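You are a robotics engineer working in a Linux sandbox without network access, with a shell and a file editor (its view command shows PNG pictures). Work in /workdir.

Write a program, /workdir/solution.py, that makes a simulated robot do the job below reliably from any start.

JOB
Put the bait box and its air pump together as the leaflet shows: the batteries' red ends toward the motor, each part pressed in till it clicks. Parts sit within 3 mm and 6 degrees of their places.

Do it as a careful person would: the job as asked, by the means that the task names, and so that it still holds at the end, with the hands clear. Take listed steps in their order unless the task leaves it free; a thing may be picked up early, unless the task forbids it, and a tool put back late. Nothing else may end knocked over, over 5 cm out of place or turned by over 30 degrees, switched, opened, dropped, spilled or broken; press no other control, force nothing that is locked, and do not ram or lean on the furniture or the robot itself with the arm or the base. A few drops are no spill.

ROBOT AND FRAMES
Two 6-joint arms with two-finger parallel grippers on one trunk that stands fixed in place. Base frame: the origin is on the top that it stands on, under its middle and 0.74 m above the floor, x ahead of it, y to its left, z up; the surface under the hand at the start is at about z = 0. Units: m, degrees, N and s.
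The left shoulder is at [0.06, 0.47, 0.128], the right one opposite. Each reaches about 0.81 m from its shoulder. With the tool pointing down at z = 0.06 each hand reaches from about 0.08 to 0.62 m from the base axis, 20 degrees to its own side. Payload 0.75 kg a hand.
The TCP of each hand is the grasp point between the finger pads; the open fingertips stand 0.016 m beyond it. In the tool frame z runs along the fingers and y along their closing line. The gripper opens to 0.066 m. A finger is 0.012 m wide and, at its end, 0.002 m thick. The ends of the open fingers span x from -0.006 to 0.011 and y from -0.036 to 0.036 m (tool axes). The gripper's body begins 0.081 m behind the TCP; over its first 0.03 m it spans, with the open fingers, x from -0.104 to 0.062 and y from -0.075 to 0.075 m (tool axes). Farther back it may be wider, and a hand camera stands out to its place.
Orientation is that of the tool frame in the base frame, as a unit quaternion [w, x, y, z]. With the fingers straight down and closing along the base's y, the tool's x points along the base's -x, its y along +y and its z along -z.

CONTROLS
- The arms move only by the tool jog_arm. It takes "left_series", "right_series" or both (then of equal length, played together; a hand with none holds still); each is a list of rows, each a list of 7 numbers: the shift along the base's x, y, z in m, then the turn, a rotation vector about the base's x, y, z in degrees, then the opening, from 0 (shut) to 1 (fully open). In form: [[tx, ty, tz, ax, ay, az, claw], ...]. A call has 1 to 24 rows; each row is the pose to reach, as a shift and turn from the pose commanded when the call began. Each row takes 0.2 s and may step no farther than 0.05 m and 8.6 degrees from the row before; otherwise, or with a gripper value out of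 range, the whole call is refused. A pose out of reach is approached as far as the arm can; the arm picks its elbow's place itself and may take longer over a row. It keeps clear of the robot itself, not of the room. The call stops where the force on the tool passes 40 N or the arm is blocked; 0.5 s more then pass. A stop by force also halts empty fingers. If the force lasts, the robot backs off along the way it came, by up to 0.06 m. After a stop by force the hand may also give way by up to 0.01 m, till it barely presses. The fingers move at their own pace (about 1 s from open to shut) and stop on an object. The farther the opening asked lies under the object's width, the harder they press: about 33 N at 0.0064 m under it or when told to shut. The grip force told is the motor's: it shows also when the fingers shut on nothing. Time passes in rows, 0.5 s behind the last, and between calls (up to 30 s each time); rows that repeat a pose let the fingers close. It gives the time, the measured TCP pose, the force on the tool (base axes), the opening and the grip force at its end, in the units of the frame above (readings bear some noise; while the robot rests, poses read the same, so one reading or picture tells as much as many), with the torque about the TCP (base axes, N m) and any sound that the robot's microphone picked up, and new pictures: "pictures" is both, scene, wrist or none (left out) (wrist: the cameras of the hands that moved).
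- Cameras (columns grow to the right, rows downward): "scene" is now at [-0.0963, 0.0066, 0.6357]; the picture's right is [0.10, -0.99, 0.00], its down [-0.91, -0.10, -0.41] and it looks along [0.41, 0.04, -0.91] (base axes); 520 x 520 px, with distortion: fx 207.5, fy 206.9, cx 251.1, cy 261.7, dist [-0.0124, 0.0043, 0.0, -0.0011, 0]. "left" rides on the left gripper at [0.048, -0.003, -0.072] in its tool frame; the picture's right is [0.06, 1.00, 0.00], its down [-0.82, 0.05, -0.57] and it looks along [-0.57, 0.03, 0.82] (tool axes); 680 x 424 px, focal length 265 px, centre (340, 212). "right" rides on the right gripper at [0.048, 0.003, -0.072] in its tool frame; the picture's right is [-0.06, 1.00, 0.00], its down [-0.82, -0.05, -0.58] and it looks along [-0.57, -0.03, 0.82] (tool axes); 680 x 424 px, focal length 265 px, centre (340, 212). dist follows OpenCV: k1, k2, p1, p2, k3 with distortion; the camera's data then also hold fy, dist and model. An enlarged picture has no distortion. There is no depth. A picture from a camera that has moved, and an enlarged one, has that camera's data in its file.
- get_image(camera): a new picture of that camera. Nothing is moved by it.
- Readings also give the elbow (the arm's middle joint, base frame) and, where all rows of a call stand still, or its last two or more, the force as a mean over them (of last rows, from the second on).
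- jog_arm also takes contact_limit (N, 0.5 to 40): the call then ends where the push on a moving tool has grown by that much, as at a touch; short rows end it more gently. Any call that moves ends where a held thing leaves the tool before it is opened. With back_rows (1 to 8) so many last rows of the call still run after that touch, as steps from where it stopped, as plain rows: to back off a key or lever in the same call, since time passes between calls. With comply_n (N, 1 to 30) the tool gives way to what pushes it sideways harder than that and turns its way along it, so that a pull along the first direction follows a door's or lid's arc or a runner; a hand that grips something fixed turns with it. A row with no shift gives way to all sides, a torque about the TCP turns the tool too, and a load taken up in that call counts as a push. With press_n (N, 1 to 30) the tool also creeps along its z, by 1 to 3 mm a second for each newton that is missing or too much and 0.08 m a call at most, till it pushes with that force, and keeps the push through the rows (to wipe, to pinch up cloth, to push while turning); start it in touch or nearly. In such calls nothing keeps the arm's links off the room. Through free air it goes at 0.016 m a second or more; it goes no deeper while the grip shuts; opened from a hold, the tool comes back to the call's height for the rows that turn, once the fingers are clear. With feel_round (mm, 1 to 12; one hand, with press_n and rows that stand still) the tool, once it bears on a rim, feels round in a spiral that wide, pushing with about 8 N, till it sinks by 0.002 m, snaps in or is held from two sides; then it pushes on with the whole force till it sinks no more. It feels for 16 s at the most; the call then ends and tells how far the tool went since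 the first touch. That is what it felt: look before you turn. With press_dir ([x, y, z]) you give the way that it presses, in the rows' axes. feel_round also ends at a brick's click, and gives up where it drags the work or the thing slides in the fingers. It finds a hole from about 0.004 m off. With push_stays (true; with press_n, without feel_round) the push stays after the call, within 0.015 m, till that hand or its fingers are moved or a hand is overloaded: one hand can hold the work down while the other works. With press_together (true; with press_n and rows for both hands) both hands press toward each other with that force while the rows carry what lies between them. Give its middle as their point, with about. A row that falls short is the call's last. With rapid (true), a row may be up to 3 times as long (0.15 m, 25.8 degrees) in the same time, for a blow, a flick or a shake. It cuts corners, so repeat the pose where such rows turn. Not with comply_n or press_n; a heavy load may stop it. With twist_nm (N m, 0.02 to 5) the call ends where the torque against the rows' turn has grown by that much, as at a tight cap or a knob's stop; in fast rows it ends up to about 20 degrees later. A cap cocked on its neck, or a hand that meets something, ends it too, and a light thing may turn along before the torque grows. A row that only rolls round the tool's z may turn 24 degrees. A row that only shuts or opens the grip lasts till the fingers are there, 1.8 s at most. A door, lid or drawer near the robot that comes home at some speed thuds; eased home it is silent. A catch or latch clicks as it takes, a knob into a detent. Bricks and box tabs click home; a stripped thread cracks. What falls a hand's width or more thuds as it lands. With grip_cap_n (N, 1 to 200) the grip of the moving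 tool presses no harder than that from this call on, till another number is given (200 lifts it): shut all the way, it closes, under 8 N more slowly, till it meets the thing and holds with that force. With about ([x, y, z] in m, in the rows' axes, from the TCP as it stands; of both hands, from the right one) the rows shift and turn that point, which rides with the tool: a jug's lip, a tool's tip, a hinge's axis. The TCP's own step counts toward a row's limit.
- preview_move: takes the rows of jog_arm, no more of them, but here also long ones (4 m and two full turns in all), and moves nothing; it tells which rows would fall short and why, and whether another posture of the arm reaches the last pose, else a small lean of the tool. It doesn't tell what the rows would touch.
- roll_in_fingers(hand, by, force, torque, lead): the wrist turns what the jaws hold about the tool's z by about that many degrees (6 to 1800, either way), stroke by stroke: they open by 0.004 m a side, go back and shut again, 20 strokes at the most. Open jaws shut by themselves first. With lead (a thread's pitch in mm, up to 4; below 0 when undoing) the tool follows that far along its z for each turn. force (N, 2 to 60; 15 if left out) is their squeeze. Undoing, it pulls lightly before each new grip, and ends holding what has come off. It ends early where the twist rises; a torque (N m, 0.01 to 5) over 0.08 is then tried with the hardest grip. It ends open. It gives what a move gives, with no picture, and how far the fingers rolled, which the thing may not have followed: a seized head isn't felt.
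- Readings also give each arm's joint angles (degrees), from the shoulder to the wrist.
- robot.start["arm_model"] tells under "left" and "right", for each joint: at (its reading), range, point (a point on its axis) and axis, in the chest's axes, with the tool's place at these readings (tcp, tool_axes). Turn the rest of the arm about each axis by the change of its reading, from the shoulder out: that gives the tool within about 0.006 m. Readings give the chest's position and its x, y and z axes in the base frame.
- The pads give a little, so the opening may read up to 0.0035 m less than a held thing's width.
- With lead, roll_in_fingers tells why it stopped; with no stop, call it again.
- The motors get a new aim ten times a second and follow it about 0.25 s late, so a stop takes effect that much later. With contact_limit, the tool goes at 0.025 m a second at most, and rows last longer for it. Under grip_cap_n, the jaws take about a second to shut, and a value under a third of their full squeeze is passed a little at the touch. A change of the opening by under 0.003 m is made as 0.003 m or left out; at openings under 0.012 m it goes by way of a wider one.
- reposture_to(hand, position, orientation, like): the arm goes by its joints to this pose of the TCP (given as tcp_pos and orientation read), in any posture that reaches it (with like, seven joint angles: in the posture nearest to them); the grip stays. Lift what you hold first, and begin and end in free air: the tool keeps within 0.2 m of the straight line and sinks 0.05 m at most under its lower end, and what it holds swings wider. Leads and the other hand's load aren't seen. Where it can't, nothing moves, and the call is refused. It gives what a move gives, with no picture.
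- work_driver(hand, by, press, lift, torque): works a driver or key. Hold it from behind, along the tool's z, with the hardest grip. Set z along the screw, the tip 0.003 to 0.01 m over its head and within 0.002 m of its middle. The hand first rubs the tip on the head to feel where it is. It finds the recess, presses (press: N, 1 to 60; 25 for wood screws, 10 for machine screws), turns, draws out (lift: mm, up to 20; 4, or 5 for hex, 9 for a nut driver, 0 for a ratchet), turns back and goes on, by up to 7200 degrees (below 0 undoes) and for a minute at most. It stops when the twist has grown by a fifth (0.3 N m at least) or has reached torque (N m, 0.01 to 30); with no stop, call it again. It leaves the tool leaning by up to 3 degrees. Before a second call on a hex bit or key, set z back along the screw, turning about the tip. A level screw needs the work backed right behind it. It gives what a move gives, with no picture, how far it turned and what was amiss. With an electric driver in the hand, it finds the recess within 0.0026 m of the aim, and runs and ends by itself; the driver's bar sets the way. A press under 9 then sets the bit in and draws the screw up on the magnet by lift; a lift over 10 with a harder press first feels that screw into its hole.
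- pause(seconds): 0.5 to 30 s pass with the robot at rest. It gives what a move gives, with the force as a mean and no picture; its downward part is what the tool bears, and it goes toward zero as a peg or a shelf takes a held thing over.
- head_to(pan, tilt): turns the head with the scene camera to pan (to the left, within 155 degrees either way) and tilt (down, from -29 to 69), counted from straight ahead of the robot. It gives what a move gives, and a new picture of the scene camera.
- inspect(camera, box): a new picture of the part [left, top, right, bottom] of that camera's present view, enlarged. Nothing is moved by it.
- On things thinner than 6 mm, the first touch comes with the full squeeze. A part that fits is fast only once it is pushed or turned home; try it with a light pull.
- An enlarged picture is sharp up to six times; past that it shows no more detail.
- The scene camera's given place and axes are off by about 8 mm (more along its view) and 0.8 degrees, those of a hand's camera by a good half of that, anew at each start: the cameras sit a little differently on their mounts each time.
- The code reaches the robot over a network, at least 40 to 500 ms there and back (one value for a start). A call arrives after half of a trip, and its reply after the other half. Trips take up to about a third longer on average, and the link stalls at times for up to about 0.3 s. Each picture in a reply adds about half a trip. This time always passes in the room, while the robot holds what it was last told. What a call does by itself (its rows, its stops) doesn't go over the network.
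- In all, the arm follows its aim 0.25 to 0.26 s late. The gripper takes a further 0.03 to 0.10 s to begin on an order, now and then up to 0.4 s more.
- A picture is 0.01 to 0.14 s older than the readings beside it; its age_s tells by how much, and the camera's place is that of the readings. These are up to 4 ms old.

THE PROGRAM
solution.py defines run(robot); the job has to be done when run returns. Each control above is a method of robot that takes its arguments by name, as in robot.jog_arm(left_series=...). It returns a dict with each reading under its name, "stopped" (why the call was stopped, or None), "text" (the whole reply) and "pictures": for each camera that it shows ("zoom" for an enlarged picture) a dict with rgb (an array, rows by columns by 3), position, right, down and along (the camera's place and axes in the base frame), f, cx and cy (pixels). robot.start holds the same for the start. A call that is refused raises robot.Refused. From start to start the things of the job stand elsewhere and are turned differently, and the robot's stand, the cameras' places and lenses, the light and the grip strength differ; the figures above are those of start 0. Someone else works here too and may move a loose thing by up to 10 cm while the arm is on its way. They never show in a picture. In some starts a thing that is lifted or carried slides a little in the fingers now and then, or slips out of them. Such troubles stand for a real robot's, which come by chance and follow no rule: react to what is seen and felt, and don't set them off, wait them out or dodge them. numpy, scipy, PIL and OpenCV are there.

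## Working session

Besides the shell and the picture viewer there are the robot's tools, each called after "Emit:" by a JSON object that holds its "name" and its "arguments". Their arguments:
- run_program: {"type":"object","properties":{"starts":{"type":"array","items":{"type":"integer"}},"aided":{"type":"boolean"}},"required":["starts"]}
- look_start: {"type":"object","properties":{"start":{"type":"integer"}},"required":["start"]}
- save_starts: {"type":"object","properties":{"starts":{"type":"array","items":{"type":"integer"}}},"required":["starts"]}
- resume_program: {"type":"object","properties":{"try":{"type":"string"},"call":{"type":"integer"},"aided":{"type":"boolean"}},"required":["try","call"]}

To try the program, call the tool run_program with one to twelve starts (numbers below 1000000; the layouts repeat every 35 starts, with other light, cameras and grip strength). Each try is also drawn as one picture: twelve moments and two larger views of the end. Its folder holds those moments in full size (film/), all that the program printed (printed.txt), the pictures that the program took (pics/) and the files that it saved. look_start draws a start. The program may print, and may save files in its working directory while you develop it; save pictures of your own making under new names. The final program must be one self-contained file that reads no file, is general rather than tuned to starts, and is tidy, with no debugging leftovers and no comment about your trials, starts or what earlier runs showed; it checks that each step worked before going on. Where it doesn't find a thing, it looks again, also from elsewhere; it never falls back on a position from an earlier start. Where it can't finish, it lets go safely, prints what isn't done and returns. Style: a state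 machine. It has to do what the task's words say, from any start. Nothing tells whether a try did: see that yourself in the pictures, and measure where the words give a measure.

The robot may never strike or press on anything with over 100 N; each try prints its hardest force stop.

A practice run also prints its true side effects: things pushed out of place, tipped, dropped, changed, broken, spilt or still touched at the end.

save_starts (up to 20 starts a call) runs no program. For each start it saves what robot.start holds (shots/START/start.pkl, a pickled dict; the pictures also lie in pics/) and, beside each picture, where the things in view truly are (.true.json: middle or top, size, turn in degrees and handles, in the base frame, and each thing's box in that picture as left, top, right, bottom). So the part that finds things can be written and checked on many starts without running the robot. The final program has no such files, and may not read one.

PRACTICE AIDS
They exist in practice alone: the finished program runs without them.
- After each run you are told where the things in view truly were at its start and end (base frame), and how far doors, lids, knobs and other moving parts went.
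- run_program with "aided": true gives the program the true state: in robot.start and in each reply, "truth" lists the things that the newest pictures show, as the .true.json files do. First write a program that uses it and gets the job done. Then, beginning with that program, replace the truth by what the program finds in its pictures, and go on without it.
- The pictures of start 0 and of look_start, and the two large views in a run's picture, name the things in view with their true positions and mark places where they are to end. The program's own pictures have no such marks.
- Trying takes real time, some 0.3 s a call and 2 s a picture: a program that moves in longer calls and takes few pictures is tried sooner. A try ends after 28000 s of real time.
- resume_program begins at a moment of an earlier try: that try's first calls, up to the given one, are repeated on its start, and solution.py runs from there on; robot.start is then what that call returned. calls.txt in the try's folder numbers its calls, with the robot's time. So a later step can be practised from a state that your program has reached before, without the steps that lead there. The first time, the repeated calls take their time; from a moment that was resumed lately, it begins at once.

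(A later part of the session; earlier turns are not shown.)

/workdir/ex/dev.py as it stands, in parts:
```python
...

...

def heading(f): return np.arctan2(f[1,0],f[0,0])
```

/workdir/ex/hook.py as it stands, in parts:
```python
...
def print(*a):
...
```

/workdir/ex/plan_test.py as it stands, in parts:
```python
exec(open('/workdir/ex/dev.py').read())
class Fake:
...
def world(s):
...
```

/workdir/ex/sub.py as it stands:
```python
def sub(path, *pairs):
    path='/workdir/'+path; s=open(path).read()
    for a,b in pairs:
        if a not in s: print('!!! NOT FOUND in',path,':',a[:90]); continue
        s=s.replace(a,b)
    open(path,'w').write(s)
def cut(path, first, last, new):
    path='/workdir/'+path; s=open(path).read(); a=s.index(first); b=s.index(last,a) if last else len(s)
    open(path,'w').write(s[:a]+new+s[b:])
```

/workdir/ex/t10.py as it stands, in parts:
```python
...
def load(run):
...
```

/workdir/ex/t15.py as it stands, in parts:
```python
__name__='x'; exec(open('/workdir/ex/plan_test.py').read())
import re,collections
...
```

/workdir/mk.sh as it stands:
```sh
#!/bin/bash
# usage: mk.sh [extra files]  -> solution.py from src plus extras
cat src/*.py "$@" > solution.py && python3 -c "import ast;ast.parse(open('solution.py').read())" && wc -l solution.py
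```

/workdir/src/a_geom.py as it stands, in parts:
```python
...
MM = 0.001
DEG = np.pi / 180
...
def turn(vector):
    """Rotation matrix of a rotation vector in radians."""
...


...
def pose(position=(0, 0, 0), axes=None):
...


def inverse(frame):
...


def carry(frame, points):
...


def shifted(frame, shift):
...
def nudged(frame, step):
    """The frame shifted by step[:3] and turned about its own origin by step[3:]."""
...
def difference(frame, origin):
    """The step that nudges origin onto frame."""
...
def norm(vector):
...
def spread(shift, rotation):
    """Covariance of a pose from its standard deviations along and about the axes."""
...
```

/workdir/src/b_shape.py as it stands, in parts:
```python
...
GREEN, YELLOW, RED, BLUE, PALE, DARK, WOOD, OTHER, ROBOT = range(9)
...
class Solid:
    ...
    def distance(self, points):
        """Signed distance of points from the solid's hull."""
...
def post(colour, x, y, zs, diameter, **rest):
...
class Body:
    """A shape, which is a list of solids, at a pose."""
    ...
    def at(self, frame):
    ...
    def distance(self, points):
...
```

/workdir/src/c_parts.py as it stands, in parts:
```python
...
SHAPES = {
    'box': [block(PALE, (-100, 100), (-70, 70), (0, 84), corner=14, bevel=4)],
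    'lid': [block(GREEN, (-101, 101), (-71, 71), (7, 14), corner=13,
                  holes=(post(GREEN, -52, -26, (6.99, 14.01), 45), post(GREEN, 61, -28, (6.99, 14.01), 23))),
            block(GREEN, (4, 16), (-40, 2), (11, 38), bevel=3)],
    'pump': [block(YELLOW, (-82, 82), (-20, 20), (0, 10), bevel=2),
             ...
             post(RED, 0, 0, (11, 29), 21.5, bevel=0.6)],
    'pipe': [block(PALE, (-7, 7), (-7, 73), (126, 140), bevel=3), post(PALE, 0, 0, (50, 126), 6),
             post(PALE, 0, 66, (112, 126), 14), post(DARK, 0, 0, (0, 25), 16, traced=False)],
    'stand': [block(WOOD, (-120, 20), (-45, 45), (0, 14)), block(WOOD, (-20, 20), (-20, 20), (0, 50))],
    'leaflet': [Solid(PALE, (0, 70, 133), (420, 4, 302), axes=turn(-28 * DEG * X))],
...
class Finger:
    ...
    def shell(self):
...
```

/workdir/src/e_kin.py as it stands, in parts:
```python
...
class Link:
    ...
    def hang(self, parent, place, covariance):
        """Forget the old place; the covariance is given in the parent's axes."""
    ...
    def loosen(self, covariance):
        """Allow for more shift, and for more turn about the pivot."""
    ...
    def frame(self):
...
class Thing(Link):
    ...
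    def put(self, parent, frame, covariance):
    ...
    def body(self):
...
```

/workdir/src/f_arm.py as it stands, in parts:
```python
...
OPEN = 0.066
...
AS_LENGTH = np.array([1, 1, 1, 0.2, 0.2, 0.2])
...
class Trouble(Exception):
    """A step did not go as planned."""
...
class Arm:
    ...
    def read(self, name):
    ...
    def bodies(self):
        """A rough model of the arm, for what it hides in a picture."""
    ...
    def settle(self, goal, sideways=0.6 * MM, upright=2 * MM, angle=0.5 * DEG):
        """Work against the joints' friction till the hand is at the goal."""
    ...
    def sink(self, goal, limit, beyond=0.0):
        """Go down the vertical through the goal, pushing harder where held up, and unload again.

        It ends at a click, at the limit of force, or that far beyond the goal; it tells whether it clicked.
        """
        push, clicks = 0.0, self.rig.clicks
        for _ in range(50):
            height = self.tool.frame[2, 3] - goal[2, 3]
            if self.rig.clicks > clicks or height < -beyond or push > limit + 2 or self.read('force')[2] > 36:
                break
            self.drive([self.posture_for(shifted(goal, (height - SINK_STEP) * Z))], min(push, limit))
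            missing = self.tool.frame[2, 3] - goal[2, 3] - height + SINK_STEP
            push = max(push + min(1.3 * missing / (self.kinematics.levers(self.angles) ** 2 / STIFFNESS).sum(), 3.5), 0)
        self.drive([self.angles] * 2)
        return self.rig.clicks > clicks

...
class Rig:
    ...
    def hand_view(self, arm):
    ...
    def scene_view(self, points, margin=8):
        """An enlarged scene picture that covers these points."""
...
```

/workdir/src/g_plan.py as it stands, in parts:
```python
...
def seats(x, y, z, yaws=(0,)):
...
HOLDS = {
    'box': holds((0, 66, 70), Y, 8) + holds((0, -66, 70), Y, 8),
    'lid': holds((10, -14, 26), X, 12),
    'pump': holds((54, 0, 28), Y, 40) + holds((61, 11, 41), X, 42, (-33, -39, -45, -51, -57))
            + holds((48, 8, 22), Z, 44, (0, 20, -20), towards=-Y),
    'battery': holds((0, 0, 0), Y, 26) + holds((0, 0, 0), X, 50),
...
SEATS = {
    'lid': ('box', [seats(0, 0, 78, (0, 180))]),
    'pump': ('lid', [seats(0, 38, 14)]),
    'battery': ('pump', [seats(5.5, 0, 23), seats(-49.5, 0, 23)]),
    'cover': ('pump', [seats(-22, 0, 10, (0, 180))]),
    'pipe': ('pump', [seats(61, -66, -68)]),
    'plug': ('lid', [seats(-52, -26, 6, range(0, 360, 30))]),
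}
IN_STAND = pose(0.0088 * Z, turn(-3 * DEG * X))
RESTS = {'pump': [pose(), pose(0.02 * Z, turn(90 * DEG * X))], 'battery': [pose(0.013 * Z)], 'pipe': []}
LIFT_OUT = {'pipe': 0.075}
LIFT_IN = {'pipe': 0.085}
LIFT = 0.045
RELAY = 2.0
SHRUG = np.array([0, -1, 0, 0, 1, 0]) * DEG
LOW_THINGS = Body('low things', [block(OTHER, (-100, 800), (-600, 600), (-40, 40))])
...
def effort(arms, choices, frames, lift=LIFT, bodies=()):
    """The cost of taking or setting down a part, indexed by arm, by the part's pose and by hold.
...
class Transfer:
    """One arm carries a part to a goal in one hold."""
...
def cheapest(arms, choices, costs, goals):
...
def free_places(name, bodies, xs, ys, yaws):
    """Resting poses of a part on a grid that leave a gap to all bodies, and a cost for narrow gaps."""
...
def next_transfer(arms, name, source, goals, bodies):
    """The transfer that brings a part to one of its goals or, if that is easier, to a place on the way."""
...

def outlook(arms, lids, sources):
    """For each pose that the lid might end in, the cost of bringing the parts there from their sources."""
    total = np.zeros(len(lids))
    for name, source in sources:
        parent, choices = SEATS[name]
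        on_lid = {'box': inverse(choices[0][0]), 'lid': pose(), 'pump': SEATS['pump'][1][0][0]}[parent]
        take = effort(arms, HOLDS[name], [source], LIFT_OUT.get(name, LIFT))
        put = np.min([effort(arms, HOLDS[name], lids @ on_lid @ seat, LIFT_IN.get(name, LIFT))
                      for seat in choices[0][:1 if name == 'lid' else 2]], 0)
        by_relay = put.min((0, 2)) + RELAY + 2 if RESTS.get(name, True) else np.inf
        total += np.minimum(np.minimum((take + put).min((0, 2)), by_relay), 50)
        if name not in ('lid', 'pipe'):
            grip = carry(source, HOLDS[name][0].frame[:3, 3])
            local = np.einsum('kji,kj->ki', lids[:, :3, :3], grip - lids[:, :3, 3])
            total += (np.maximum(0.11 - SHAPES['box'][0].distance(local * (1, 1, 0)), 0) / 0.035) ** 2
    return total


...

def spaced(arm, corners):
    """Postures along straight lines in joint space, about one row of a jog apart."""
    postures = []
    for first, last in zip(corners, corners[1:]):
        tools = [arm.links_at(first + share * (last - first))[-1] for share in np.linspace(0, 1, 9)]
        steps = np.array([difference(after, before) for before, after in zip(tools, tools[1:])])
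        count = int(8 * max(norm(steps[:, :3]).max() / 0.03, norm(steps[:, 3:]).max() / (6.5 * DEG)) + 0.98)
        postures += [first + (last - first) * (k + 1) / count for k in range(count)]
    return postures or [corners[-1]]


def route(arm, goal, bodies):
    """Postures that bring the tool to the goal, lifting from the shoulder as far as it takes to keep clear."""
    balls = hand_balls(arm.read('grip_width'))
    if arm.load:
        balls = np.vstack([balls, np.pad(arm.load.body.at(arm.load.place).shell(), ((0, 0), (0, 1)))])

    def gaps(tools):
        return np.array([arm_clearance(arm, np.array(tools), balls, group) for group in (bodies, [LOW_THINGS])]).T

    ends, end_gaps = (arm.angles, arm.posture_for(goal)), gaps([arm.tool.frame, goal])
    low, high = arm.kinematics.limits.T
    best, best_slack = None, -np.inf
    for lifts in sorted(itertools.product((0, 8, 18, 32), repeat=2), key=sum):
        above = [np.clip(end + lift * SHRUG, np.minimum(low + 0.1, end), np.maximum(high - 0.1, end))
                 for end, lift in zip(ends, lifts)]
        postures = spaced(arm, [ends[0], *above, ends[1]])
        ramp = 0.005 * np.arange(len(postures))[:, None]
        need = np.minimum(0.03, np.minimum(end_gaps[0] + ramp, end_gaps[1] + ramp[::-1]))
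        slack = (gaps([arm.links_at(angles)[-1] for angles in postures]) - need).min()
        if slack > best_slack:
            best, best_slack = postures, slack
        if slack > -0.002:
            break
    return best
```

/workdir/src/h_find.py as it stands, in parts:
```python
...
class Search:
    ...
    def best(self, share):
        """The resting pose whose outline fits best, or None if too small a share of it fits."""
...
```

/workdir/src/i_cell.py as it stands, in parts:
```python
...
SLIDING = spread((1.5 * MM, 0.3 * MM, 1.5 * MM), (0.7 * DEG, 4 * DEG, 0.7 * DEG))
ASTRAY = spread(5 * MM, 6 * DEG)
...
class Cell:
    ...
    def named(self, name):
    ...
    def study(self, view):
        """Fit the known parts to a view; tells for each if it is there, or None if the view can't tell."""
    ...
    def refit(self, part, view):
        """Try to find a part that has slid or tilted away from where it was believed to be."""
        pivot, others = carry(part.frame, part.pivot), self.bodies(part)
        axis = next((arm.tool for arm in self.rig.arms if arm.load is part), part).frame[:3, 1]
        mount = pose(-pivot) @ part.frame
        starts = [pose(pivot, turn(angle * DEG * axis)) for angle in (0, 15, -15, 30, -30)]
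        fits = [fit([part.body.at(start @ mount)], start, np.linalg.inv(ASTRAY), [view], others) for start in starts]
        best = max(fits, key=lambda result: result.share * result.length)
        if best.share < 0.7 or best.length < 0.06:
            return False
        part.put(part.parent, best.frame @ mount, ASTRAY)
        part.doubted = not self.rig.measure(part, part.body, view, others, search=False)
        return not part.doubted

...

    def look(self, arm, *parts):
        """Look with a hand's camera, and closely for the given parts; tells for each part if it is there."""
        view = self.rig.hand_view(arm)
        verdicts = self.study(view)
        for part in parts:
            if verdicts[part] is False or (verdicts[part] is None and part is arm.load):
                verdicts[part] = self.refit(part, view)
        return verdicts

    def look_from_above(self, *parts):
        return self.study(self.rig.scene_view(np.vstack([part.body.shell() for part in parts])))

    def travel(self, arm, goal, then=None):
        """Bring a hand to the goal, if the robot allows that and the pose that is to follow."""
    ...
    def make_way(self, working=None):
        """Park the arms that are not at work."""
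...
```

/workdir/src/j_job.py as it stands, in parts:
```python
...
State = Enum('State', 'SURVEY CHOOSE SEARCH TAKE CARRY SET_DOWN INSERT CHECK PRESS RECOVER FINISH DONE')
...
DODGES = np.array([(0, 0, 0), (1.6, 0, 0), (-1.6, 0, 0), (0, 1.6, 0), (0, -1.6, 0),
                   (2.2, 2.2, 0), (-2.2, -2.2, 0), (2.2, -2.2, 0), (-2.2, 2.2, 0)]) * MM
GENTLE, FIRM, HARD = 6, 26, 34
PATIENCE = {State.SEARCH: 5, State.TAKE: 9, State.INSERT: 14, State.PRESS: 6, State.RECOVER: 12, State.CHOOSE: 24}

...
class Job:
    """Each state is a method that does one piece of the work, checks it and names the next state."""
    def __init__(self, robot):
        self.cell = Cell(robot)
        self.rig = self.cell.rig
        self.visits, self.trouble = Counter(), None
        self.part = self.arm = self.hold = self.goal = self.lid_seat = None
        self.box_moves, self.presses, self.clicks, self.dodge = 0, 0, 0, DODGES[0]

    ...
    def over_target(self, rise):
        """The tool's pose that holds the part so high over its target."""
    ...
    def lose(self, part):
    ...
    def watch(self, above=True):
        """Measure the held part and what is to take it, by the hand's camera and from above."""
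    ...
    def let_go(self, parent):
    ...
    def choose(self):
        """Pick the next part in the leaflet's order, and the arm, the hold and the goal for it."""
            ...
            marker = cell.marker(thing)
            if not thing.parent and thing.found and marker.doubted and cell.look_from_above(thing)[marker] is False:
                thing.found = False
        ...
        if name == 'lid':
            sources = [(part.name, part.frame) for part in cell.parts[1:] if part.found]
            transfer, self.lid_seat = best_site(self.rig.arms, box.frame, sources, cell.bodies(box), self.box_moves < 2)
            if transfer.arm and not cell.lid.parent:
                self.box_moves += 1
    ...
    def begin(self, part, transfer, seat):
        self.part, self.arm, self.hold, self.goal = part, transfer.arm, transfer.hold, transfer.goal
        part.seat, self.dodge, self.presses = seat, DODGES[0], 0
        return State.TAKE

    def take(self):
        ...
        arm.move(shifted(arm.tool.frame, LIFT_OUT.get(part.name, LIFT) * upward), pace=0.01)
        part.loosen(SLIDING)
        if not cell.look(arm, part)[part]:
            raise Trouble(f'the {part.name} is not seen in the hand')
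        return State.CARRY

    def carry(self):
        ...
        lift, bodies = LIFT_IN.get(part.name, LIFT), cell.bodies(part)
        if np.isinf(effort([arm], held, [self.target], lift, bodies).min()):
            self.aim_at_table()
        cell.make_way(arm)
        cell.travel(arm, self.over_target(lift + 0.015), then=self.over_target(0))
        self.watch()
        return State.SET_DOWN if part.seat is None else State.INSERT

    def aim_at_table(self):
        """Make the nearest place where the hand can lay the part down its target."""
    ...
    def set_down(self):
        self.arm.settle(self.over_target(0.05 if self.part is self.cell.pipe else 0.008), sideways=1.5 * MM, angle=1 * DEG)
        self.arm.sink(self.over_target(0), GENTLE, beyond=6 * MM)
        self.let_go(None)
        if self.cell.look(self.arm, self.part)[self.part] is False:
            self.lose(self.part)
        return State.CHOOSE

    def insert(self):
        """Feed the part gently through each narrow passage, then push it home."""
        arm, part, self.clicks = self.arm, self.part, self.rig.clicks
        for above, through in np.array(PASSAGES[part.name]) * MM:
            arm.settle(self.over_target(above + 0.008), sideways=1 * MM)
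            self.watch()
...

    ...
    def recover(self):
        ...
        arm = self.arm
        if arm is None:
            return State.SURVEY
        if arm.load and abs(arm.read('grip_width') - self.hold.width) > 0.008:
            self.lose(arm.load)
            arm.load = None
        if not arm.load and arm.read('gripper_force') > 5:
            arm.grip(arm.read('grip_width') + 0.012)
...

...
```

```bash
cd /workdir && cat > ex/plan3.py <<'E'
__name__='x'; exec(open('/workdir/ex/plan_test.py').read())
def setup(s, seed=0, noise=0.):
    rig,B=world(s); job=Job(rig.robot); cell=job.cell; rs=np.random.default_rng(seed); used=[]
    for t in cell.things:
        b=next((b for b in B if b.name==t.name and b not in used),None)
        if b is None:
            if t.name=='leaflet': t.hang(None,pose((0.46,0.02,0),turn(-90*DEG*Z)),spread(0,0)); t.found=True
            continue
        used.append(b)
        if t.name=='stand': continue
        t.hang(None,nudged(b.frame,np.r_[rs.normal(size=2)*noise*MM,0,0,0,rs.normal()*noise*DEG/3]),spread(0,0)); t.found=True
    return job
def play(job):
    cell=job.cell; row=[]
    for i in range(25):
        st=job.choose()
        if st is not State.TAKE: break
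        p=job.part; lift=LIFT_OUT.get(p.name,LIFT)
        c=effort([job.arm],[job.hold],[p.frame],lift,cell.bodies(p)).min()+effort([job.arm],[job.hold],[job.goal],LIFT_IN.get(p.name,LIFT),cell.bodies(p)).min()
        row.append('%s%s%d%s%.0f'%(p.name[:3],job.arm.side[0].upper(),HOLDS[p.name].index(job.hold),':' if p.seat is not None else '~',c))
        if p is cell.box: row[-1]+='(%d,%d)'%(norm((job.goal-p.frame)[:2,3])/MM,difference(job.goal,p.frame)[5]/DEG)
        if cell.stand.parent is p: cell.stand.put(None,cell.stand.frame,spread(0,0)); cell.stand.found=True
        if p.seat is None: p.put(None,job.goal,spread(0,0))
        else: p.put(job.parent,job.target,spread(0,0)); p.seated=True
    return row, all(p.seated for p in cell.parts[1:])
if sys.argv[0].endswith('plan3.py'):
    noise=float(sys.argv[1])
    for s in map(int,sys.argv[2:]):
        t0=time.time(); job=setup(s,s,noise); row,ok=play(job); lid=job.cell.lid.frame
        print('%2d'%s,'ok  ' if ok else 'FAIL',' '.join(row),'lid(%.2f,%.2f,%d)'%(*lid[:2,3],heading(lid)/DEG),'%.0fs'%(time.time()-t0),flush=True)
E
python3 - <<'E'
import sys; sys.path.insert(0,'/workdir/ex')
from sub import *
sub('src/c_parts.py',("""post(PALE, 0, 0, (50, 126), 6),
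             post(PALE, 0, 66, (112, 126), 14), post(DARK, 0, 0, (0, 25), 16, traced=False)],""","""post(PALE, 0, 66, (112, 126), 14),
             post(PALE, 0, 0, (29, 126), 6), post(OTHER, 0, 0, (24, 29), 9, traced=False), post(BLUE, 0, 0, (0, 24), 16)],"""))
E
export OMP_NUM_THREADS=1; (python3 ex/plan3.py 0 $(seq 0 2 24) > /tmp/a.txt &  python3 ex/plan3.py 0 $(seq 1 2 24) > /tmp/b.txt; wait); cat /tmp/a.txt /tmp/b.txt | sort -n
```

```text
 0 ok   lidL1:0 pumR15:5 batR0:1 batL2:4 covL5:1 pipR0:1 pluR52:2 lid(0.19,0.01,-178) 9s
 1 ok   boxL15~0(6,11) lidL0:0 pumR21:6 batR19:3 batR2:3 covL2:1 pipR5:2 pluL51:1 lid(0.27,0.05,180) 10s
 2 ok   lidL0:0 pumR18:4 batR7:4 batR19~2 batR3:2 covL2:0 pipR1:2 pluL1:1 lid(0.26,0.04,-123) 14s
 3 ok   boxL14~0(49,0) lidL1:0 pumR17:4 batL5:5 batR3:5 covL0:0 pipR5:4 pluL30:1 lid(0.15,0.10,-165) 17s
 4 ok   boxL1~0(125,51) lidL0:0 pumR24~0 pumR18:4 batR3:2 batR3:3 covL1:0 pipR1:0 pluL12:1 lid(0.20,0.02,-105) 12s
 5 ok   boxR14~0(68,64) lidL2:0 pumR21:5 batR1:2 batR3:2 covL5:1 pipR1:0 pluL1:1 lid(0.25,-0.00,-120) 10s
 6 ok   lidL2:1 pumR22~4 pumR2:0 batL5:2 batL4:3 covL5:1 pipR7:2 pluL0:1 lid(0.34,0.02,-95) 8s
 7 ok   boxL14~0(60,27) lidL1:0 pumR18~5 pumL4:0 batL16:3 batL18~3 batL0:1 covL0:0 pipR7:2 pluR28:2 lid(0.27,0.05,-60) 12s
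 8 FAIL lidL5:2 pumR24~0 pumL23:5 batR7:4 lid(0.22,-0.06,-36) 6s
 9 ok   lidL1:0 pumR24~0 pumR18:5 batR0:2 batR0:3 covL2:1 pipR4:1 pluL0:1 lid(0.21,0.05,163) 12s
10 ok   lidL0:0 pumR19~4 pumR1:0 batR1:2 batR7:4 covL1:0 pipR2:1 pluL0:1 lid(0.17,-0.00,-86) 10s
11 ok   lidL0:0 pumR18~4 pumL3:1 batL0:2 batR0~2 batL1:2 covL1:0 pipR11:4 pluL1:1 lid(0.20,0.11,-18) 14s
12 ok   lidL1:0 pumR25~0 pumL17:5 batR17:3 batR1~2 batL8:4 covL1:0 pipR7:2 pluR35:1 lid(0.22,0.02,-7) 16s
13 ok   boxL1~0(49,75) lidL1:0 pumR24~0 pumR18:4 batL1:1 batR1:2 covL7:2 pipR3:1 pluL0:1 lid(0.15,0.02,-105) 11s
14 ok   boxL1~0(47,-130) lidL1:0 pumR17:4 batL5:2 batR1:3 covL1:0 pipR1:1 pluL10:1 lid(0.20,0.05,-150) 10s
15 FAIL lidL2:1 pumR17~6 pumR2:0 batR2:2 batR5~4 batL1:2 covL5:0 pipR3:1 lid(0.30,0.00,-90) 15s
16 ok   boxR4~0(106,15) lidL3:1 pumR24~0 pumR18~4 pumR3:0 batR2:3 batR7:5 covL2:1 pipR2:1 pluL30:1 lid(0.32,-0.00,-90) 11s
17 ok   lidL0:1 pumR27~1 pumR15:7 batR1:2 batR0:6 covL0:0 pipR0:0 pluL0:1 lid(0.18,-0.01,-86) 16s
18 FAIL lidL2:0 pumR19~4 pumR3:0 batL5:2 lid(0.32,0.01,-99) 4s
19 ok   boxL1~0(147,53) lidL0:0 pumR18:4 batR1:1 batR3:3 covL5:1 pipR1:0 pluL1:1 lid(0.22,-0.00,-135) 11s
20 FAIL lidL1:0 pumR18:5 batR1:1 lid(0.25,0.00,-178) 5s
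21 ok   boxL1~0(24,102) lidL2:1 pumR25~0 pumR19~4 pumR3:0 batR2:2 batR14~2 batL5:2 covL5:0 pipR3:1 pluL45:1 lid(0.30,-0.00,-90) 18s
22 ok   boxL1~0(97,-33) lidL1:0 pumR25~0 pumL21:4 batL18:2 batL3:3 covL0:0 pipR6:2 pluL0:1 lid(0.15,0.10,-45) 12s
23 ok   lidL9:2 pumL21:5 batR1:1 batR16~2 batR1:1 covL5:1 pipR3:0 pluL5:1 lid(0.23,-0.07,-15) 14s
24 ok   lidL1:0 pumR25~0 pumR18:4 batR22:5 batR19~3 batR2:2 covL0:2 pipR1:2 pluL41:1 lid(0.27,0.04,-152) 14s
```

```bash
cd /workdir && cat > ex/plan4.py <<'E'
import sys; exec(open('/workdir/ex/plan3.py').read())
def top(cell,k=700):
    im=np.full((int(.72*k),int(1.0*k),3),200,np.uint8)
    C={GREEN:(0,140,0),YELLOW:(0,220,220),RED:(0,0,220),BLUE:(220,60,0),PALE:(255,255,255),DARK:(30,30,30),WOOD:(80,140,200),OTHER:(128,128,128),ROBOT:(90,90,90)}
    S=[(carry(b.frame,s.shell(1)),s.colour) for b in cell.bodies() for s in b.solids]
    for P,c in sorted(S,key=lambda x:x[0][:,2].max() if x[0][:,2].max()<.2 else 0):
        h=cv2.convexHull((np.c_[.5-P[:,1],.68-P[:,0]]*k).astype(np.int32)); cv2.fillConvexPoly(im,h,C[c]); cv2.polylines(im,[h],True,(0,0,0))
    return im
if sys.argv[0].endswith('plan4.py'):
    ims=[]
    for s in map(int,sys.argv[1:]):
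        job=setup(s); row,ok=play(job); cell=job.cell; ims.append(top(cell)); cv2.putText(ims[-1],str(s),(5,20),0,.7,(0,0,0),2)
        for p in cell.parts[1:]:
            if not p.seated:
                a=effort(job.rig.arms,HOLDS[p.name],[p.frame]); b=effort(job.rig.arms,HOLDS[p.name],[p.frame],LIFT,cell.bodies(p))
                print(s,p.name,p.frame[:2,3],'free',a.min((1,2)),'bodies',b.min((1,2))); break
    cv2.imwrite('v/a.png',np.vstack([np.hstack(ims[k:k+2]) for k in range(0,len(ims)-1,2)]))
E
python3 ex/plan4.py 8 15 18 20
```

```text
8 cover [0.52 0.22] free [0.2 inf] bodies [inf inf]
15 plug [ 0.48 -0.12] free [ inf 0.18] bodies [inf inf]
18 cover [0.47 0.32] free [ 0. inf] bodies [ 0. inf]
20 cover [0.28 0.16] free [0.   2.35] bodies [ 0. inf]
```

View /workdir/v/a.png

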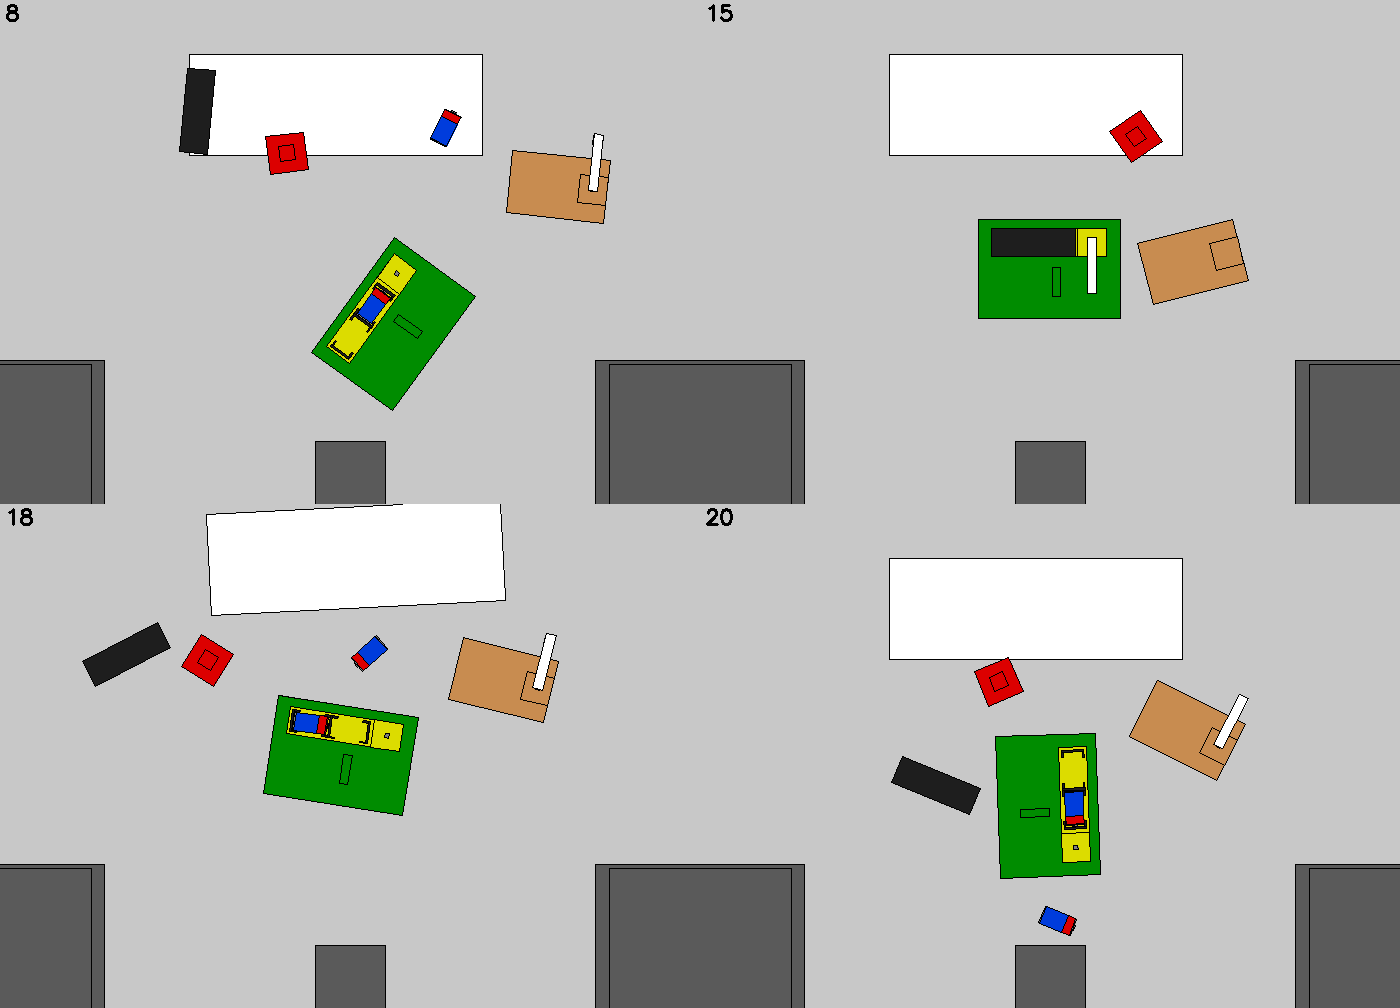

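```bash
cd /workdir && python3 - <<'E'
import json,glob
for s in range(25):
    o=[]
    for f in sorted(glob.glob(f'shots/{s}/pics/*.true.json')):
        o+=[(t['centre'],t['yaw']) for t in json.load(open(f))['things'] if 'leaflet' in t['name']]
    print(s,o[:1],end='; ')
E
echo; ls -d runs/015*; grep -h "locate leaflet" runs/016*/log.txt; cat ex/t22.py
```

```text
0 []; 1 [([0.532, 0.021, 0.133], -88.0)]; 2 [([0.645, 0.032, 0.133], -88.0)]; 3 [([0.554, 0.0, 0.133], -91.0)]; 4 [([0.579, -0.015, 0.133], -90.0)]; 5 [([0.633, -0.066, 0.133], -94.0)]; 6 [([0.649, 0.04, 0.133], -90.0)]; 7 [([0.65, 0.039, 0.133], -92.0)]; 8 []; 9 [([0.649, 0.04, 0.133], -90.0)]; 10 [([0.636, 0.003, 0.133], -87.0)]; 11 []; 12 [([0.649, 0.04, 0.133], -90.0)]; 13 [([0.649, 0.04, 0.133], -90.0)]; 14 [([0.655, 0.02, 0.133], -89.0)]; 15 []; 16 []; 17 []; 18 [([0.63, -0.007, 0.133], -87.0)]; 19 []; 20 []; 21 [([0.649, -0.06, 0.133], -90.0)]; 22 [([0.584, 0.007, 0.133], -90.0)]; 23 []; 24 [([0.652, 0.022, 0.133], -91.0)]; 
runs/015_start0
runs/015_start1
runs/015_start10
runs/015_start11
runs/015_start2
runs/015_start3
runs/015_start4
runs/015_start5
runs/015_start6
runs/015_start7
runs/015_start8
runs/015_start9
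  locate leaflet [506 -25   0]/[  0   0 -92] 0.5s
  locate leaflet [455  25   0]/[  0   0 -87] 0.6s
  locate leaflet [576  36   0]/[  0   0 -88] 0.7s
  locate leaflet [488 -11   0]/[  0   0 -88] 0.4s
# replay the survey from a tape
exec(open('/workdir/ex/rev.py').read())
os.makedirs('/tmp/rp%s'%sys.argv[1],exist_ok=True); _rest=rest; os.chdir('/tmp/rp%s'%sys.argv[1]); open('log.txt','w'); exec(open('/workdir/ex/hook.py').read())
class Robot:
    class Refused(Exception): pass
    def __init__(s,n):
        st,t=pickle.load(open(f'/workdir/runs/015_start{n}/tape.pkl','rb')); s.start=unpack(st); s.t=[unpack(r) for c,r in t]; s.k=0; s.hand={'left':4,'right':7}
    def head_to(s,**a): return s.t[0]
    def inspect(s,**a): s.k+=1; return s.t[min(s.k,3)]
    def get_image(s,camera):
        r=dict(s.t[s.hand[camera]]); s.hand[camera]+=1
        T=camera_frame(r['pictures'][camera])@inverse(camera_frame(s.start['pictures'][camera]))@toolof(s.start,camera)
        r[camera+'_tcp_pos']=T[:3,3]; r[camera+'_orientation']=np.roll(Rotation.from_matrix(T[:3,:3]).as_quat(),1); return r
Cell.travel=lambda *a,**k: None
_l=Cell.locate; Cell.locate=lambda s,t,v,closer=False:_l(s,t,v,False)
for s in map(int,sys.argv[1:]):
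    robot=Robot(s); job=Job(robot); t0=time.time(); log('START',s)
    for a in job.rig.arms:
        P=job.cell.station(a,*PARKED); job.rig.readings[a.side+'_tcp_pos']=P[:3,3]; job.rig.readings[a.side+'_orientation']=np.roll(Rotation.from_matrix(P[:3,:3]).as_quat(),1)
    state=job.survey()
    T=[(NAMES[t['name']],rest(NAMES[t['name']],t)) for t in robot.t[0]['truth'] if t['name'] in NAMES]; out=[]
    for p in job.cell.parts:
        d=min([difference(p.frame,F)/U for n,F in T if n==p.name],key=lambda d:norm(d[:3])); out.append('%s%s %s'%(p.name[:3],'?' if p.doubted else '',np.round(d[[0,1,2,5]]).astype(int)) if p.found else 'NO '+p.name)
    builtins.print(s,state.name,job.cell.leaflet.found,'%.0fs'%(time.time()-t0),' '.join(out),flush=True)
```

```bash
cd /workdir && python3 - <<'E'
import sys; sys.path.insert(0,'/workdir/ex')
from sub import *
cut('src/g_plan.py','def outlook(','def spaced(','''def seats_on(lids, name, slot=0):
    """The poses that a part may end in, for each pose that the lid may end in."""
    if name == 'lid':
        return lids[:, None]
    parent, slots = SEATS[name]
    return seats_on(lids, parent)[:, :1] @ slots[slot]


def outlook(arms, lids, parts):
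    """For each pose that the lid might end in, a rough cost of bringing the parts there."""
    total = np.zeros(len(lids))
    for part in parts:
        choices, goals = HOLDS[part.name], np.swapaxes(seats_on(lids, part.name), 0, 1)[:2]
        take = effort(arms, choices, [part.frame], LIFT_OUT.get(part.name, LIFT))
        put = np.min([effort(arms, choices, frames, LIFT_IN.get(part.name, LIFT)) for frames in goals], 0)
        by_relay = np.inf if part.name == 'pipe' else put.min((0, 2)) + RELAY + 2
        total += np.minimum(np.minimum((take + put).min((0, 2)), by_relay), HOPELESS)
        if part.name not in ('lid', 'pipe'):
            grip = carry(part.frame, choices[0].frame[:3, 3])
            local = np.einsum('kji,kj->ki', lids[:, :3, :3], grip - lids[:, :3, 3])
            total += (np.maximum(0.11 - SHAPES['box'][0].distance(local * (1, 1, 0)), 0) / 0.035) ** 2
    return total


def rehearsal(arms, lid, parts, others):
    """The full cost of bringing the parts, in their order, to a lid that ends at this pose."""
    built, total = [Body('box', SHAPES['box'], shifted(lid, -lid[2, 3] * Z))], 0
    for k, part in enumerate(parts):
        goals = seats_on(lid[None], part.name, sum(body.name == part.name for body in built))[0]
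        total += min(next_transfer(arms, part.name, part.frame, goals, [*others, *built, *parts[k + 1:]]).cost, HOPELESS)
        built.append(part.at(goals[0]))
    return total


def best_site(arms, box, parts, others, movable):
    """Where the box should stand for the work: a transfer, which has no arm if it can stay, and the lid's seat."""
    bodies = [*parts, *others]
    places, tolls = free_places('box', bodies, *SITE_GRID)
    places, tolls = np.concatenate([[box], places]), np.r_[0, tolls + 3 + 4 * norm(places[:, :3, 3] - box[:3, 3])]
    lid_seats = SEATS['lid'][1][0]
    costs = np.array([tolls + outlook(arms, places @ seat, parts) for seat in lid_seats])
    take = effort(arms, HOLDS['box'], [box], LIFT, bodies)
    tried = []
    for side, k in zip(*np.unravel_index(np.argsort(costs, axis=None), costs.shape)):
        lid, transfer = places[k] @ lid_seats[side], Transfer(0, goal=box)
        if len(tried) > 7 or any(cost < costs[side, k] + 5 for cost, *_ in tried):
            break
        if k and (not movable or any(norm(difference(lid, other) * AS_LENGTH) < 0.05 for *_, other in tried)):
            continue
        if k:
            goals = places[k] @ seats(0, 0, 0, (0, 180))
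            transfer = cheapest(arms, HOLDS['box'], take + effort(arms, HOLDS['box'], goals, LIFT, bodies), goals)
        if transfer.cost < 5:
            tried.append((tolls[k] + rehearsal(arms, lid, parts, others), transfer, lid))
    _, transfer, lid = min(tried, key=lambda trial: trial[0])
    return transfer, inverse(transfer.goal) @ lid


''')
sub('src/g_plan.py',("RELAY = 2.0\n","RELAY, HOPELESS = 2.0, 50.0\n"),
("range(0, 360, 30)\n\n\n# ---------------------------------------------------------------- planning","range(0, 360, 30)\nSITE_GRID = np.arange(0.15, 0.33, 0.025), np.arange(-0.15, 0.11, 0.025), range(0, 180, 15)\n\n\n# ---------------------------------------------------------------- planning"))
sub('src/j_job.py',("""            sources = [(part.name, part.frame) for part in cell.parts[1:] if part.found]
            transfer, self.lid_seat = best_site(self.rig.arms, box.frame, sources, cell.bodies(box), self.box_moves < 2)
""","""            loose = [part.body for kind in SEATS for part in cell.named(kind) if part.found]
            transfer, self.lid_seat = best_site(self.rig.arms, box.frame, loose, cell.bodies(*cell.parts), self.box_moves < 2)
"""))
sub('ex/plan3.py',("pose((0.46,0.02,0)","pose((0.56,0.02,0)"))
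E
export OMP_NUM_THREADS=1; (python3 ex/plan3.py 0 $(seq 0 2 24) > /tmp/a.txt &  python3 ex/plan3.py 0 $(seq 1 2 24) > /tmp/b.txt; wait); cat /tmp/a.txt /tmp/b.txt | sort -n
```

```text
Still running in the background as job /tmp/bash_jobs.1000/7da240c5694e (pid 5045).
```

```bash
cat /tmp/a.txt /tmp/b.txt | sort -n
```

```text
 0 ok   lidL1:0 pumR15:5 batR0:1 batL2:4 covL5:1 pipR0:1 pluR14:1 lid(0.19,0.01,-178) 18s
 1 ok   boxL15~0(6,11) lidL0:0 pumR21:6 batR19:3 batR2:3 covL2:1 pipR5:2 pluL51:1 lid(0.27,0.05,180) 48s
 2 ok   boxL14~0(55,-42) lidL5:1 pumR17:4 batR2:2 batL7:4 covL0:0 pipR4:1 pluL1:1 lid(0.20,0.05,-165) 88s
 3 ok   boxL14~0(49,0) lidL1:0 pumR17:4 batL5:5 batR3:5 covL0:0 pipR5:4 pluL30:1 lid(0.15,0.10,-165) 43s
 4 ok   boxL0~0(125,-9) lidL1:0 pumR25~0 pumR17:4 batR0:1 batR2:2 covL0:1 pipR1:1 pluL12:1 lid(0.20,0.02,-165) 83s
 5 ok   boxR14~0(68,64) lidL2:0 pumR21:5 batR1:2 batR3:2 covL5:1 pipR1:0 pluL1:1 lid(0.25,-0.00,-120) 25s
 6 ok   boxL0~0(117,-114) lidL1:0 pumL21:5 batL5:2 batL4:2 covL1:0 pipR7:2 pluL0:1 lid(0.22,0.05,-30) 38s
 7 ok   lidL2:1 pumR19~4 pumR0:0 batL16:3 batL18~3 batR2:2 covL2:0 pipR3:1 pluR28:2 lid(0.29,-0.01,-88) 58s
 8 ok   boxR1~0(40,111) lidL3:1 pumR24~0 pumR18:4 batR3:2 batR1:2 covL2:0 pipR1:0 pluL35:1 lid(0.20,-0.03,-105) 58s
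 9 ok   lidL1:0 pumR24~0 pumR18:5 batR0:2 batR0:3 covL2:1 pipR4:1 pluL0:1 lid(0.21,0.05,163) 35s
10 ok   lidL0:0 pumR19~4 pumR1:0 batR1:2 batR7:4 covL1:0 pipR2:1 pluL0:1 lid(0.17,-0.00,-86) 15s
11 ok   boxL0~0(29,32) lidL1:0 pumR18:4 batL0:2 batR2:3 covL0:0 pipR4:2 pluL1:1 lid(0.17,0.10,-165) 63s
12 ok   boxR15~0(22,21) lidL1:0 pumR17:4 batR0:1 batR14~2 batR2:2 covL0:1 pipR1:1 pluR35:2 lid(0.20,0.02,-165) 57s
13 ok   boxL1~0(49,75) lidL1:0 pumR24~0 pumR18:4 batL1:1 batR1:2 covL7:2 pipR3:1 pluL0:1 lid(0.15,0.02,-105) 25s
14 ok   boxL1~0(47,-130) lidL1:0 pumR17:4 batL5:2 batR1:3 covL1:0 pipR1:1 pluL10:1 lid(0.20,0.05,-150) 25s
15 ok   boxR15~0(31,44) lidL0:0 pumR24~0 pumR18:4 batR0:2 batR5:4 covL4:0 pipR5:3 pluR34:1 lid(0.27,0.02,134) 68s
16 ok   boxR0~0(76,-14) lidL2:2 pumR24~0 pumR18:4 batR3:2 batR3:2 covL1~0 covR4:1 pipR0:0 pluL32:1 lid(0.32,-0.05,-120) 42s
17 ok   boxR0~0(15,-34) lidL2:0 pumR24~0 pumR21:4 batR1:1 batR1:2 covL4:1 pipR1:0 pluL0:1 lid(0.17,-0.03,-120) 94s
18 ok   boxR17~0(99,-36) lidL2:1 pumR25~0 pumR18:4 batR1:1 batR18~3 batR1:2 covL1~0 covR1:0 pipR0:0 pluL33:1 lid(0.27,-0.08,-135) 67s
19 ok   boxL1~0(147,53) lidL0:0 pumR18:4 batR1:1 batR3:3 covL5:1 pipR1:0 pluL1:1 lid(0.22,-0.00,-135) 20s
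20 ok   lidL4:0 pumR24~0 pumL21:5 batR17:3 batL15~2 batL1:1 covL0:0 pipR6:2 pluL54:1 lid(0.25,0.00,2) 88s
21 ok   lidL5:1 pumR25~0 pumL21:4 batR17:4 batR14~2 batL5:2 covL5:0 pipR7:3 pluL45:1 lid(0.32,-0.00,-12) 96s
```

```bash
cd /workdir && pkill -f plan3.py; python3 - <<'E'
import sys; sys.path.insert(0,'/workdir/ex')
from sub import *
sub('src/g_plan.py',("tolls + 3 + 4 *","tolls + 5 + 4 *"),("cost < costs[side, k] + 5","cost < costs[side, k] + 12"))
sub('src/i_cell.py',("""        best = max(fits, key=lambda result: result.share * result.length)
        if best.share < 0.7 or best.length < 0.06:
            return False
""","""        best = max(fits, key=lambda result: result.share * result.length)
        if best.share < 0.7 or best.length < 0.06:
            return False
        if axis @ np.linalg.inv(best.evidence + np.linalg.inv(ASTRAY))[3:, 3:] @ axis > (2.5 * DEG) ** 2:
            return None
"""),
('''"""Try to find a part that has slid or tilted away from where it was believed to be."""''','''"""Try to find a part that has slid or tilted from where it was believed to be; None if the view can't tell."""'''),
("""    def look(self, arm, *parts):
        \"\"\"Look with a hand's camera, and closely for the given parts; tells for each part if it is there.\"\"\"
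        view = self.rig.hand_view(arm)
        verdicts = self.study(view)
        for part in parts:
            if verdicts[part] is False or (verdicts[part] is None and part is arm.load):
                verdicts[part] = self.refit(part, view)
        return verdicts

    def look_from_above(self, *parts):
        return self.study(self.rig.scene_view(np.vstack([part.body.shell() for part in parts])))
""","""    def examine(self, view, part):
        \"\"\"Study a view, and look harder for the one part that matters now.\"\"\"
        verdicts = self.study(view)
        if verdicts[part] is False:
            verdicts[part] = self.refit(part, view)
        elif verdicts[part] is None and any(arm.load is part for arm in self.rig.arms):
            verdicts[part] = self.refit(part, view) or None
        return verdicts

    def look(self, arm, part):
        return self.examine(self.rig.hand_view(arm), part)

    def look_from_above(self, part, *others):
        return self.examine(self.rig.scene_view(np.vstack([thing.body.shell() for thing in (part, *others)])), part)
"""))
sub('src/j_job.py',("""        part.loosen(SLIDING)
        if not cell.look(arm, part)[part]:
            raise Trouble(f'the {part.name} is not seen in the hand')
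        return State.CARRY
""","""        part.loosen(SLIDING)
        if not cell.look(arm, part)[part]:
            cell.look_from_above(part)
        return State.CARRY
"""),
("""        if np.isinf(effort([arm], held, [self.target], lift, bodies).min()):
            self.aim_at_table()
        cell.make_way(arm)
        cell.travel(arm, self.over_target(lift + 0.015), then=self.over_target(0))
        self.watch()
        return State.SET_DOWN if part.seat is None else State.INSERT
""","""        if self.mishaps > 1 or np.isinf(effort([arm], held, [self.target], lift, bodies).min()):
            self.aim_at_table()
        cell.make_way(arm)
        cell.travel(arm, self.over_target(lift + 0.015), then=self.over_target(0))
        return State.SET_DOWN if part.seat is None else State.INSERT
"""),
("""        self.arm.settle(self.over_target(0.05 if self.part is self.cell.pipe else 0.008), sideways=1.5 * MM, angle=1 * DEG)
        self.arm.sink(self.over_target(0), GENTLE, beyond=6 * MM)
        self.let_go(None)
        if self.cell.look(self.arm, self.part)[self.part] is False:
            self.lose(self.part)
        return State.CHOOSE
""","""        \"\"\"Lower the part till the table bears it; by feel alone if it can't be seen in the hand.\"\"\"
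        cell, arm, part = self.cell, self.arm, self.part
        seen = self.mishaps < 3 and (cell.look(arm, part)[part] or cell.look_from_above(part)[part])
        if seen:
            arm.settle(self.over_target(0.05 if part is cell.pipe else 0.008), sideways=1.5 * MM, angle=1 * DEG)
        arm.sink(self.over_target(0), GENTLE, beyond=(6 if seen else 25) * MM)
        self.let_go(None)
        if not (cell.look(arm, part)[part] or cell.look_from_above(part)[part]):
            self.lose(part)
        return State.CHOOSE
"""),
("""        arm, part, self.clicks = self.arm, self.part, self.rig.clicks
        for above""","""        arm, part, self.clicks = self.arm, self.part, self.rig.clicks
        self.watch()
        for above"""),
("self.box_moves, self.presses, self.clicks, self.dodge = 0, 0, 0, DODGES[0]","self.box_moves, self.presses, self.mishaps, self.clicks, self.dodge = 0, 0, 0, 0, DODGES[0]"),
("part.seat, self.dodge, self.presses = seat, DODGES[0], 0","part.seat, self.dodge, self.presses, self.mishaps = seat, DODGES[0], 0, 0"),
("""        if arm is None:
            return State.SURVEY
""","""        self.mishaps += 1
        if arm is None:
            return State.SURVEY
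"""),
("""        if arm.load:
            return State.CARRY
        arm.grip(OPEN)""","""        if arm.load:
            return State.CARRY if self.mishaps < 5 else State.SET_DOWN
        arm.grip(OPEN)"""),
)
E
sed -n '/def run(self)/,/print/p' src/j_job.py
```

```text
    def run(self):
        state = State.SURVEY
        while state is not State.DONE:
            self.visits[state] += 1
            if self.visits[state] > PATIENCE.get(state, np.inf):
                state = State.FINISH
            try:
                state = getattr(self, state.name.lower())()
            except (Trouble, np.linalg.LinAlgError) as trouble:
                self.trouble = trouble
                state = State.DONE if self.visits[State.RECOVER] > PATIENCE[State.RECOVER] else State.RECOVER
        left = [part.name for name in SEATS for part in self.cell.named(name) if not part.seated]
        print(f'Not clicked in: {", ".join(left)}. Last trouble: {self.trouble}.' if left else 'All parts are clicked in.')
```

```bash
cd /workdir && python3 - <<'E'
import sys; sys.path.insert(0,'/workdir/ex')
from sub import *
sub('src/j_job.py',("""        state = State.SURVEY
        while state is not State.DONE:
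            self.visits[state] += 1
            if self.visits[state] > PATIENCE.get(state, np.inf):
                state = State.FINISH
            try:
                state = getattr(self, state.name.lower())()
            except (Trouble, np.linalg.LinAlgError) as trouble:
                self.trouble = trouble
                state = State.DONE if self.visits[State.RECOVER] > PATIENCE[State.RECOVER] else State.RECOVER
""","""        state = State.SURVEY
        while state is not State.DONE and self.mishaps < 12:
            self.visits[state] += 1
            if state in PATIENCE and any(self.visits[tried] > limit for tried, limit in PATIENCE.items()):
                state = State.FINISH
            try:
                state = getattr(self, state.name.lower())()
            except (Trouble, np.linalg.LinAlgError) as trouble:
                self.trouble, self.mishaps, state = trouble, self.mishaps + 1, State.RECOVER
"""),
("PATIENCE = {State.SEARCH: 5, State.TAKE: 9, State.INSERT: 14, State.PRESS: 6, State.RECOVER: 12, State.CHOOSE: 24}",
 "# How often a state may be tried for one part before the job is given up.\nPATIENCE = {State.SEARCH: 8, State.CHOOSE: 30, State.TAKE: 16, State.INSERT: 24, State.PRESS: 8}"),
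("""        self.mishaps += 1
        if arm is None:""","""        if arm is None:"""),
("""        if not arm.load and arm.read('gripper_force') > 5:""","""        if arm.load and self.mishaps > 4:
            self.part.seat, self.goal, self.dodge = None, shifted(self.part.frame, -self.part.frame[2, 3] * Z), DODGES[0]
            return State.SET_DOWN
        if not arm.load and arm.read('gripper_force') > 5:"""),
("return State.CARRY if self.mishaps < 5 else State.SET_DOWN","return State.CARRY"),
("""        arm.sink(self.over_target(0), GENTLE, beyond=(6 if seen else 25) * MM)
""","""        if self.mishaps < 7:
            arm.sink(self.over_target(0), GENTLE, beyond=(6 if seen else 25) * MM)
"""),
("""            self.aim_at_table()
            self.cell.travel(self.arm, self.over_target(LIFT_IN.get(self.part.name, LIFT)))
            self.set_down()
""","""            self.aim_at_table()
            return State.CARRY
"""))
sub('src/f_arm.py',("for _ in range(50):","for _ in range(120):"))
E
./mk.sh ex/hook.py
```

```text
1926 solution.py
```

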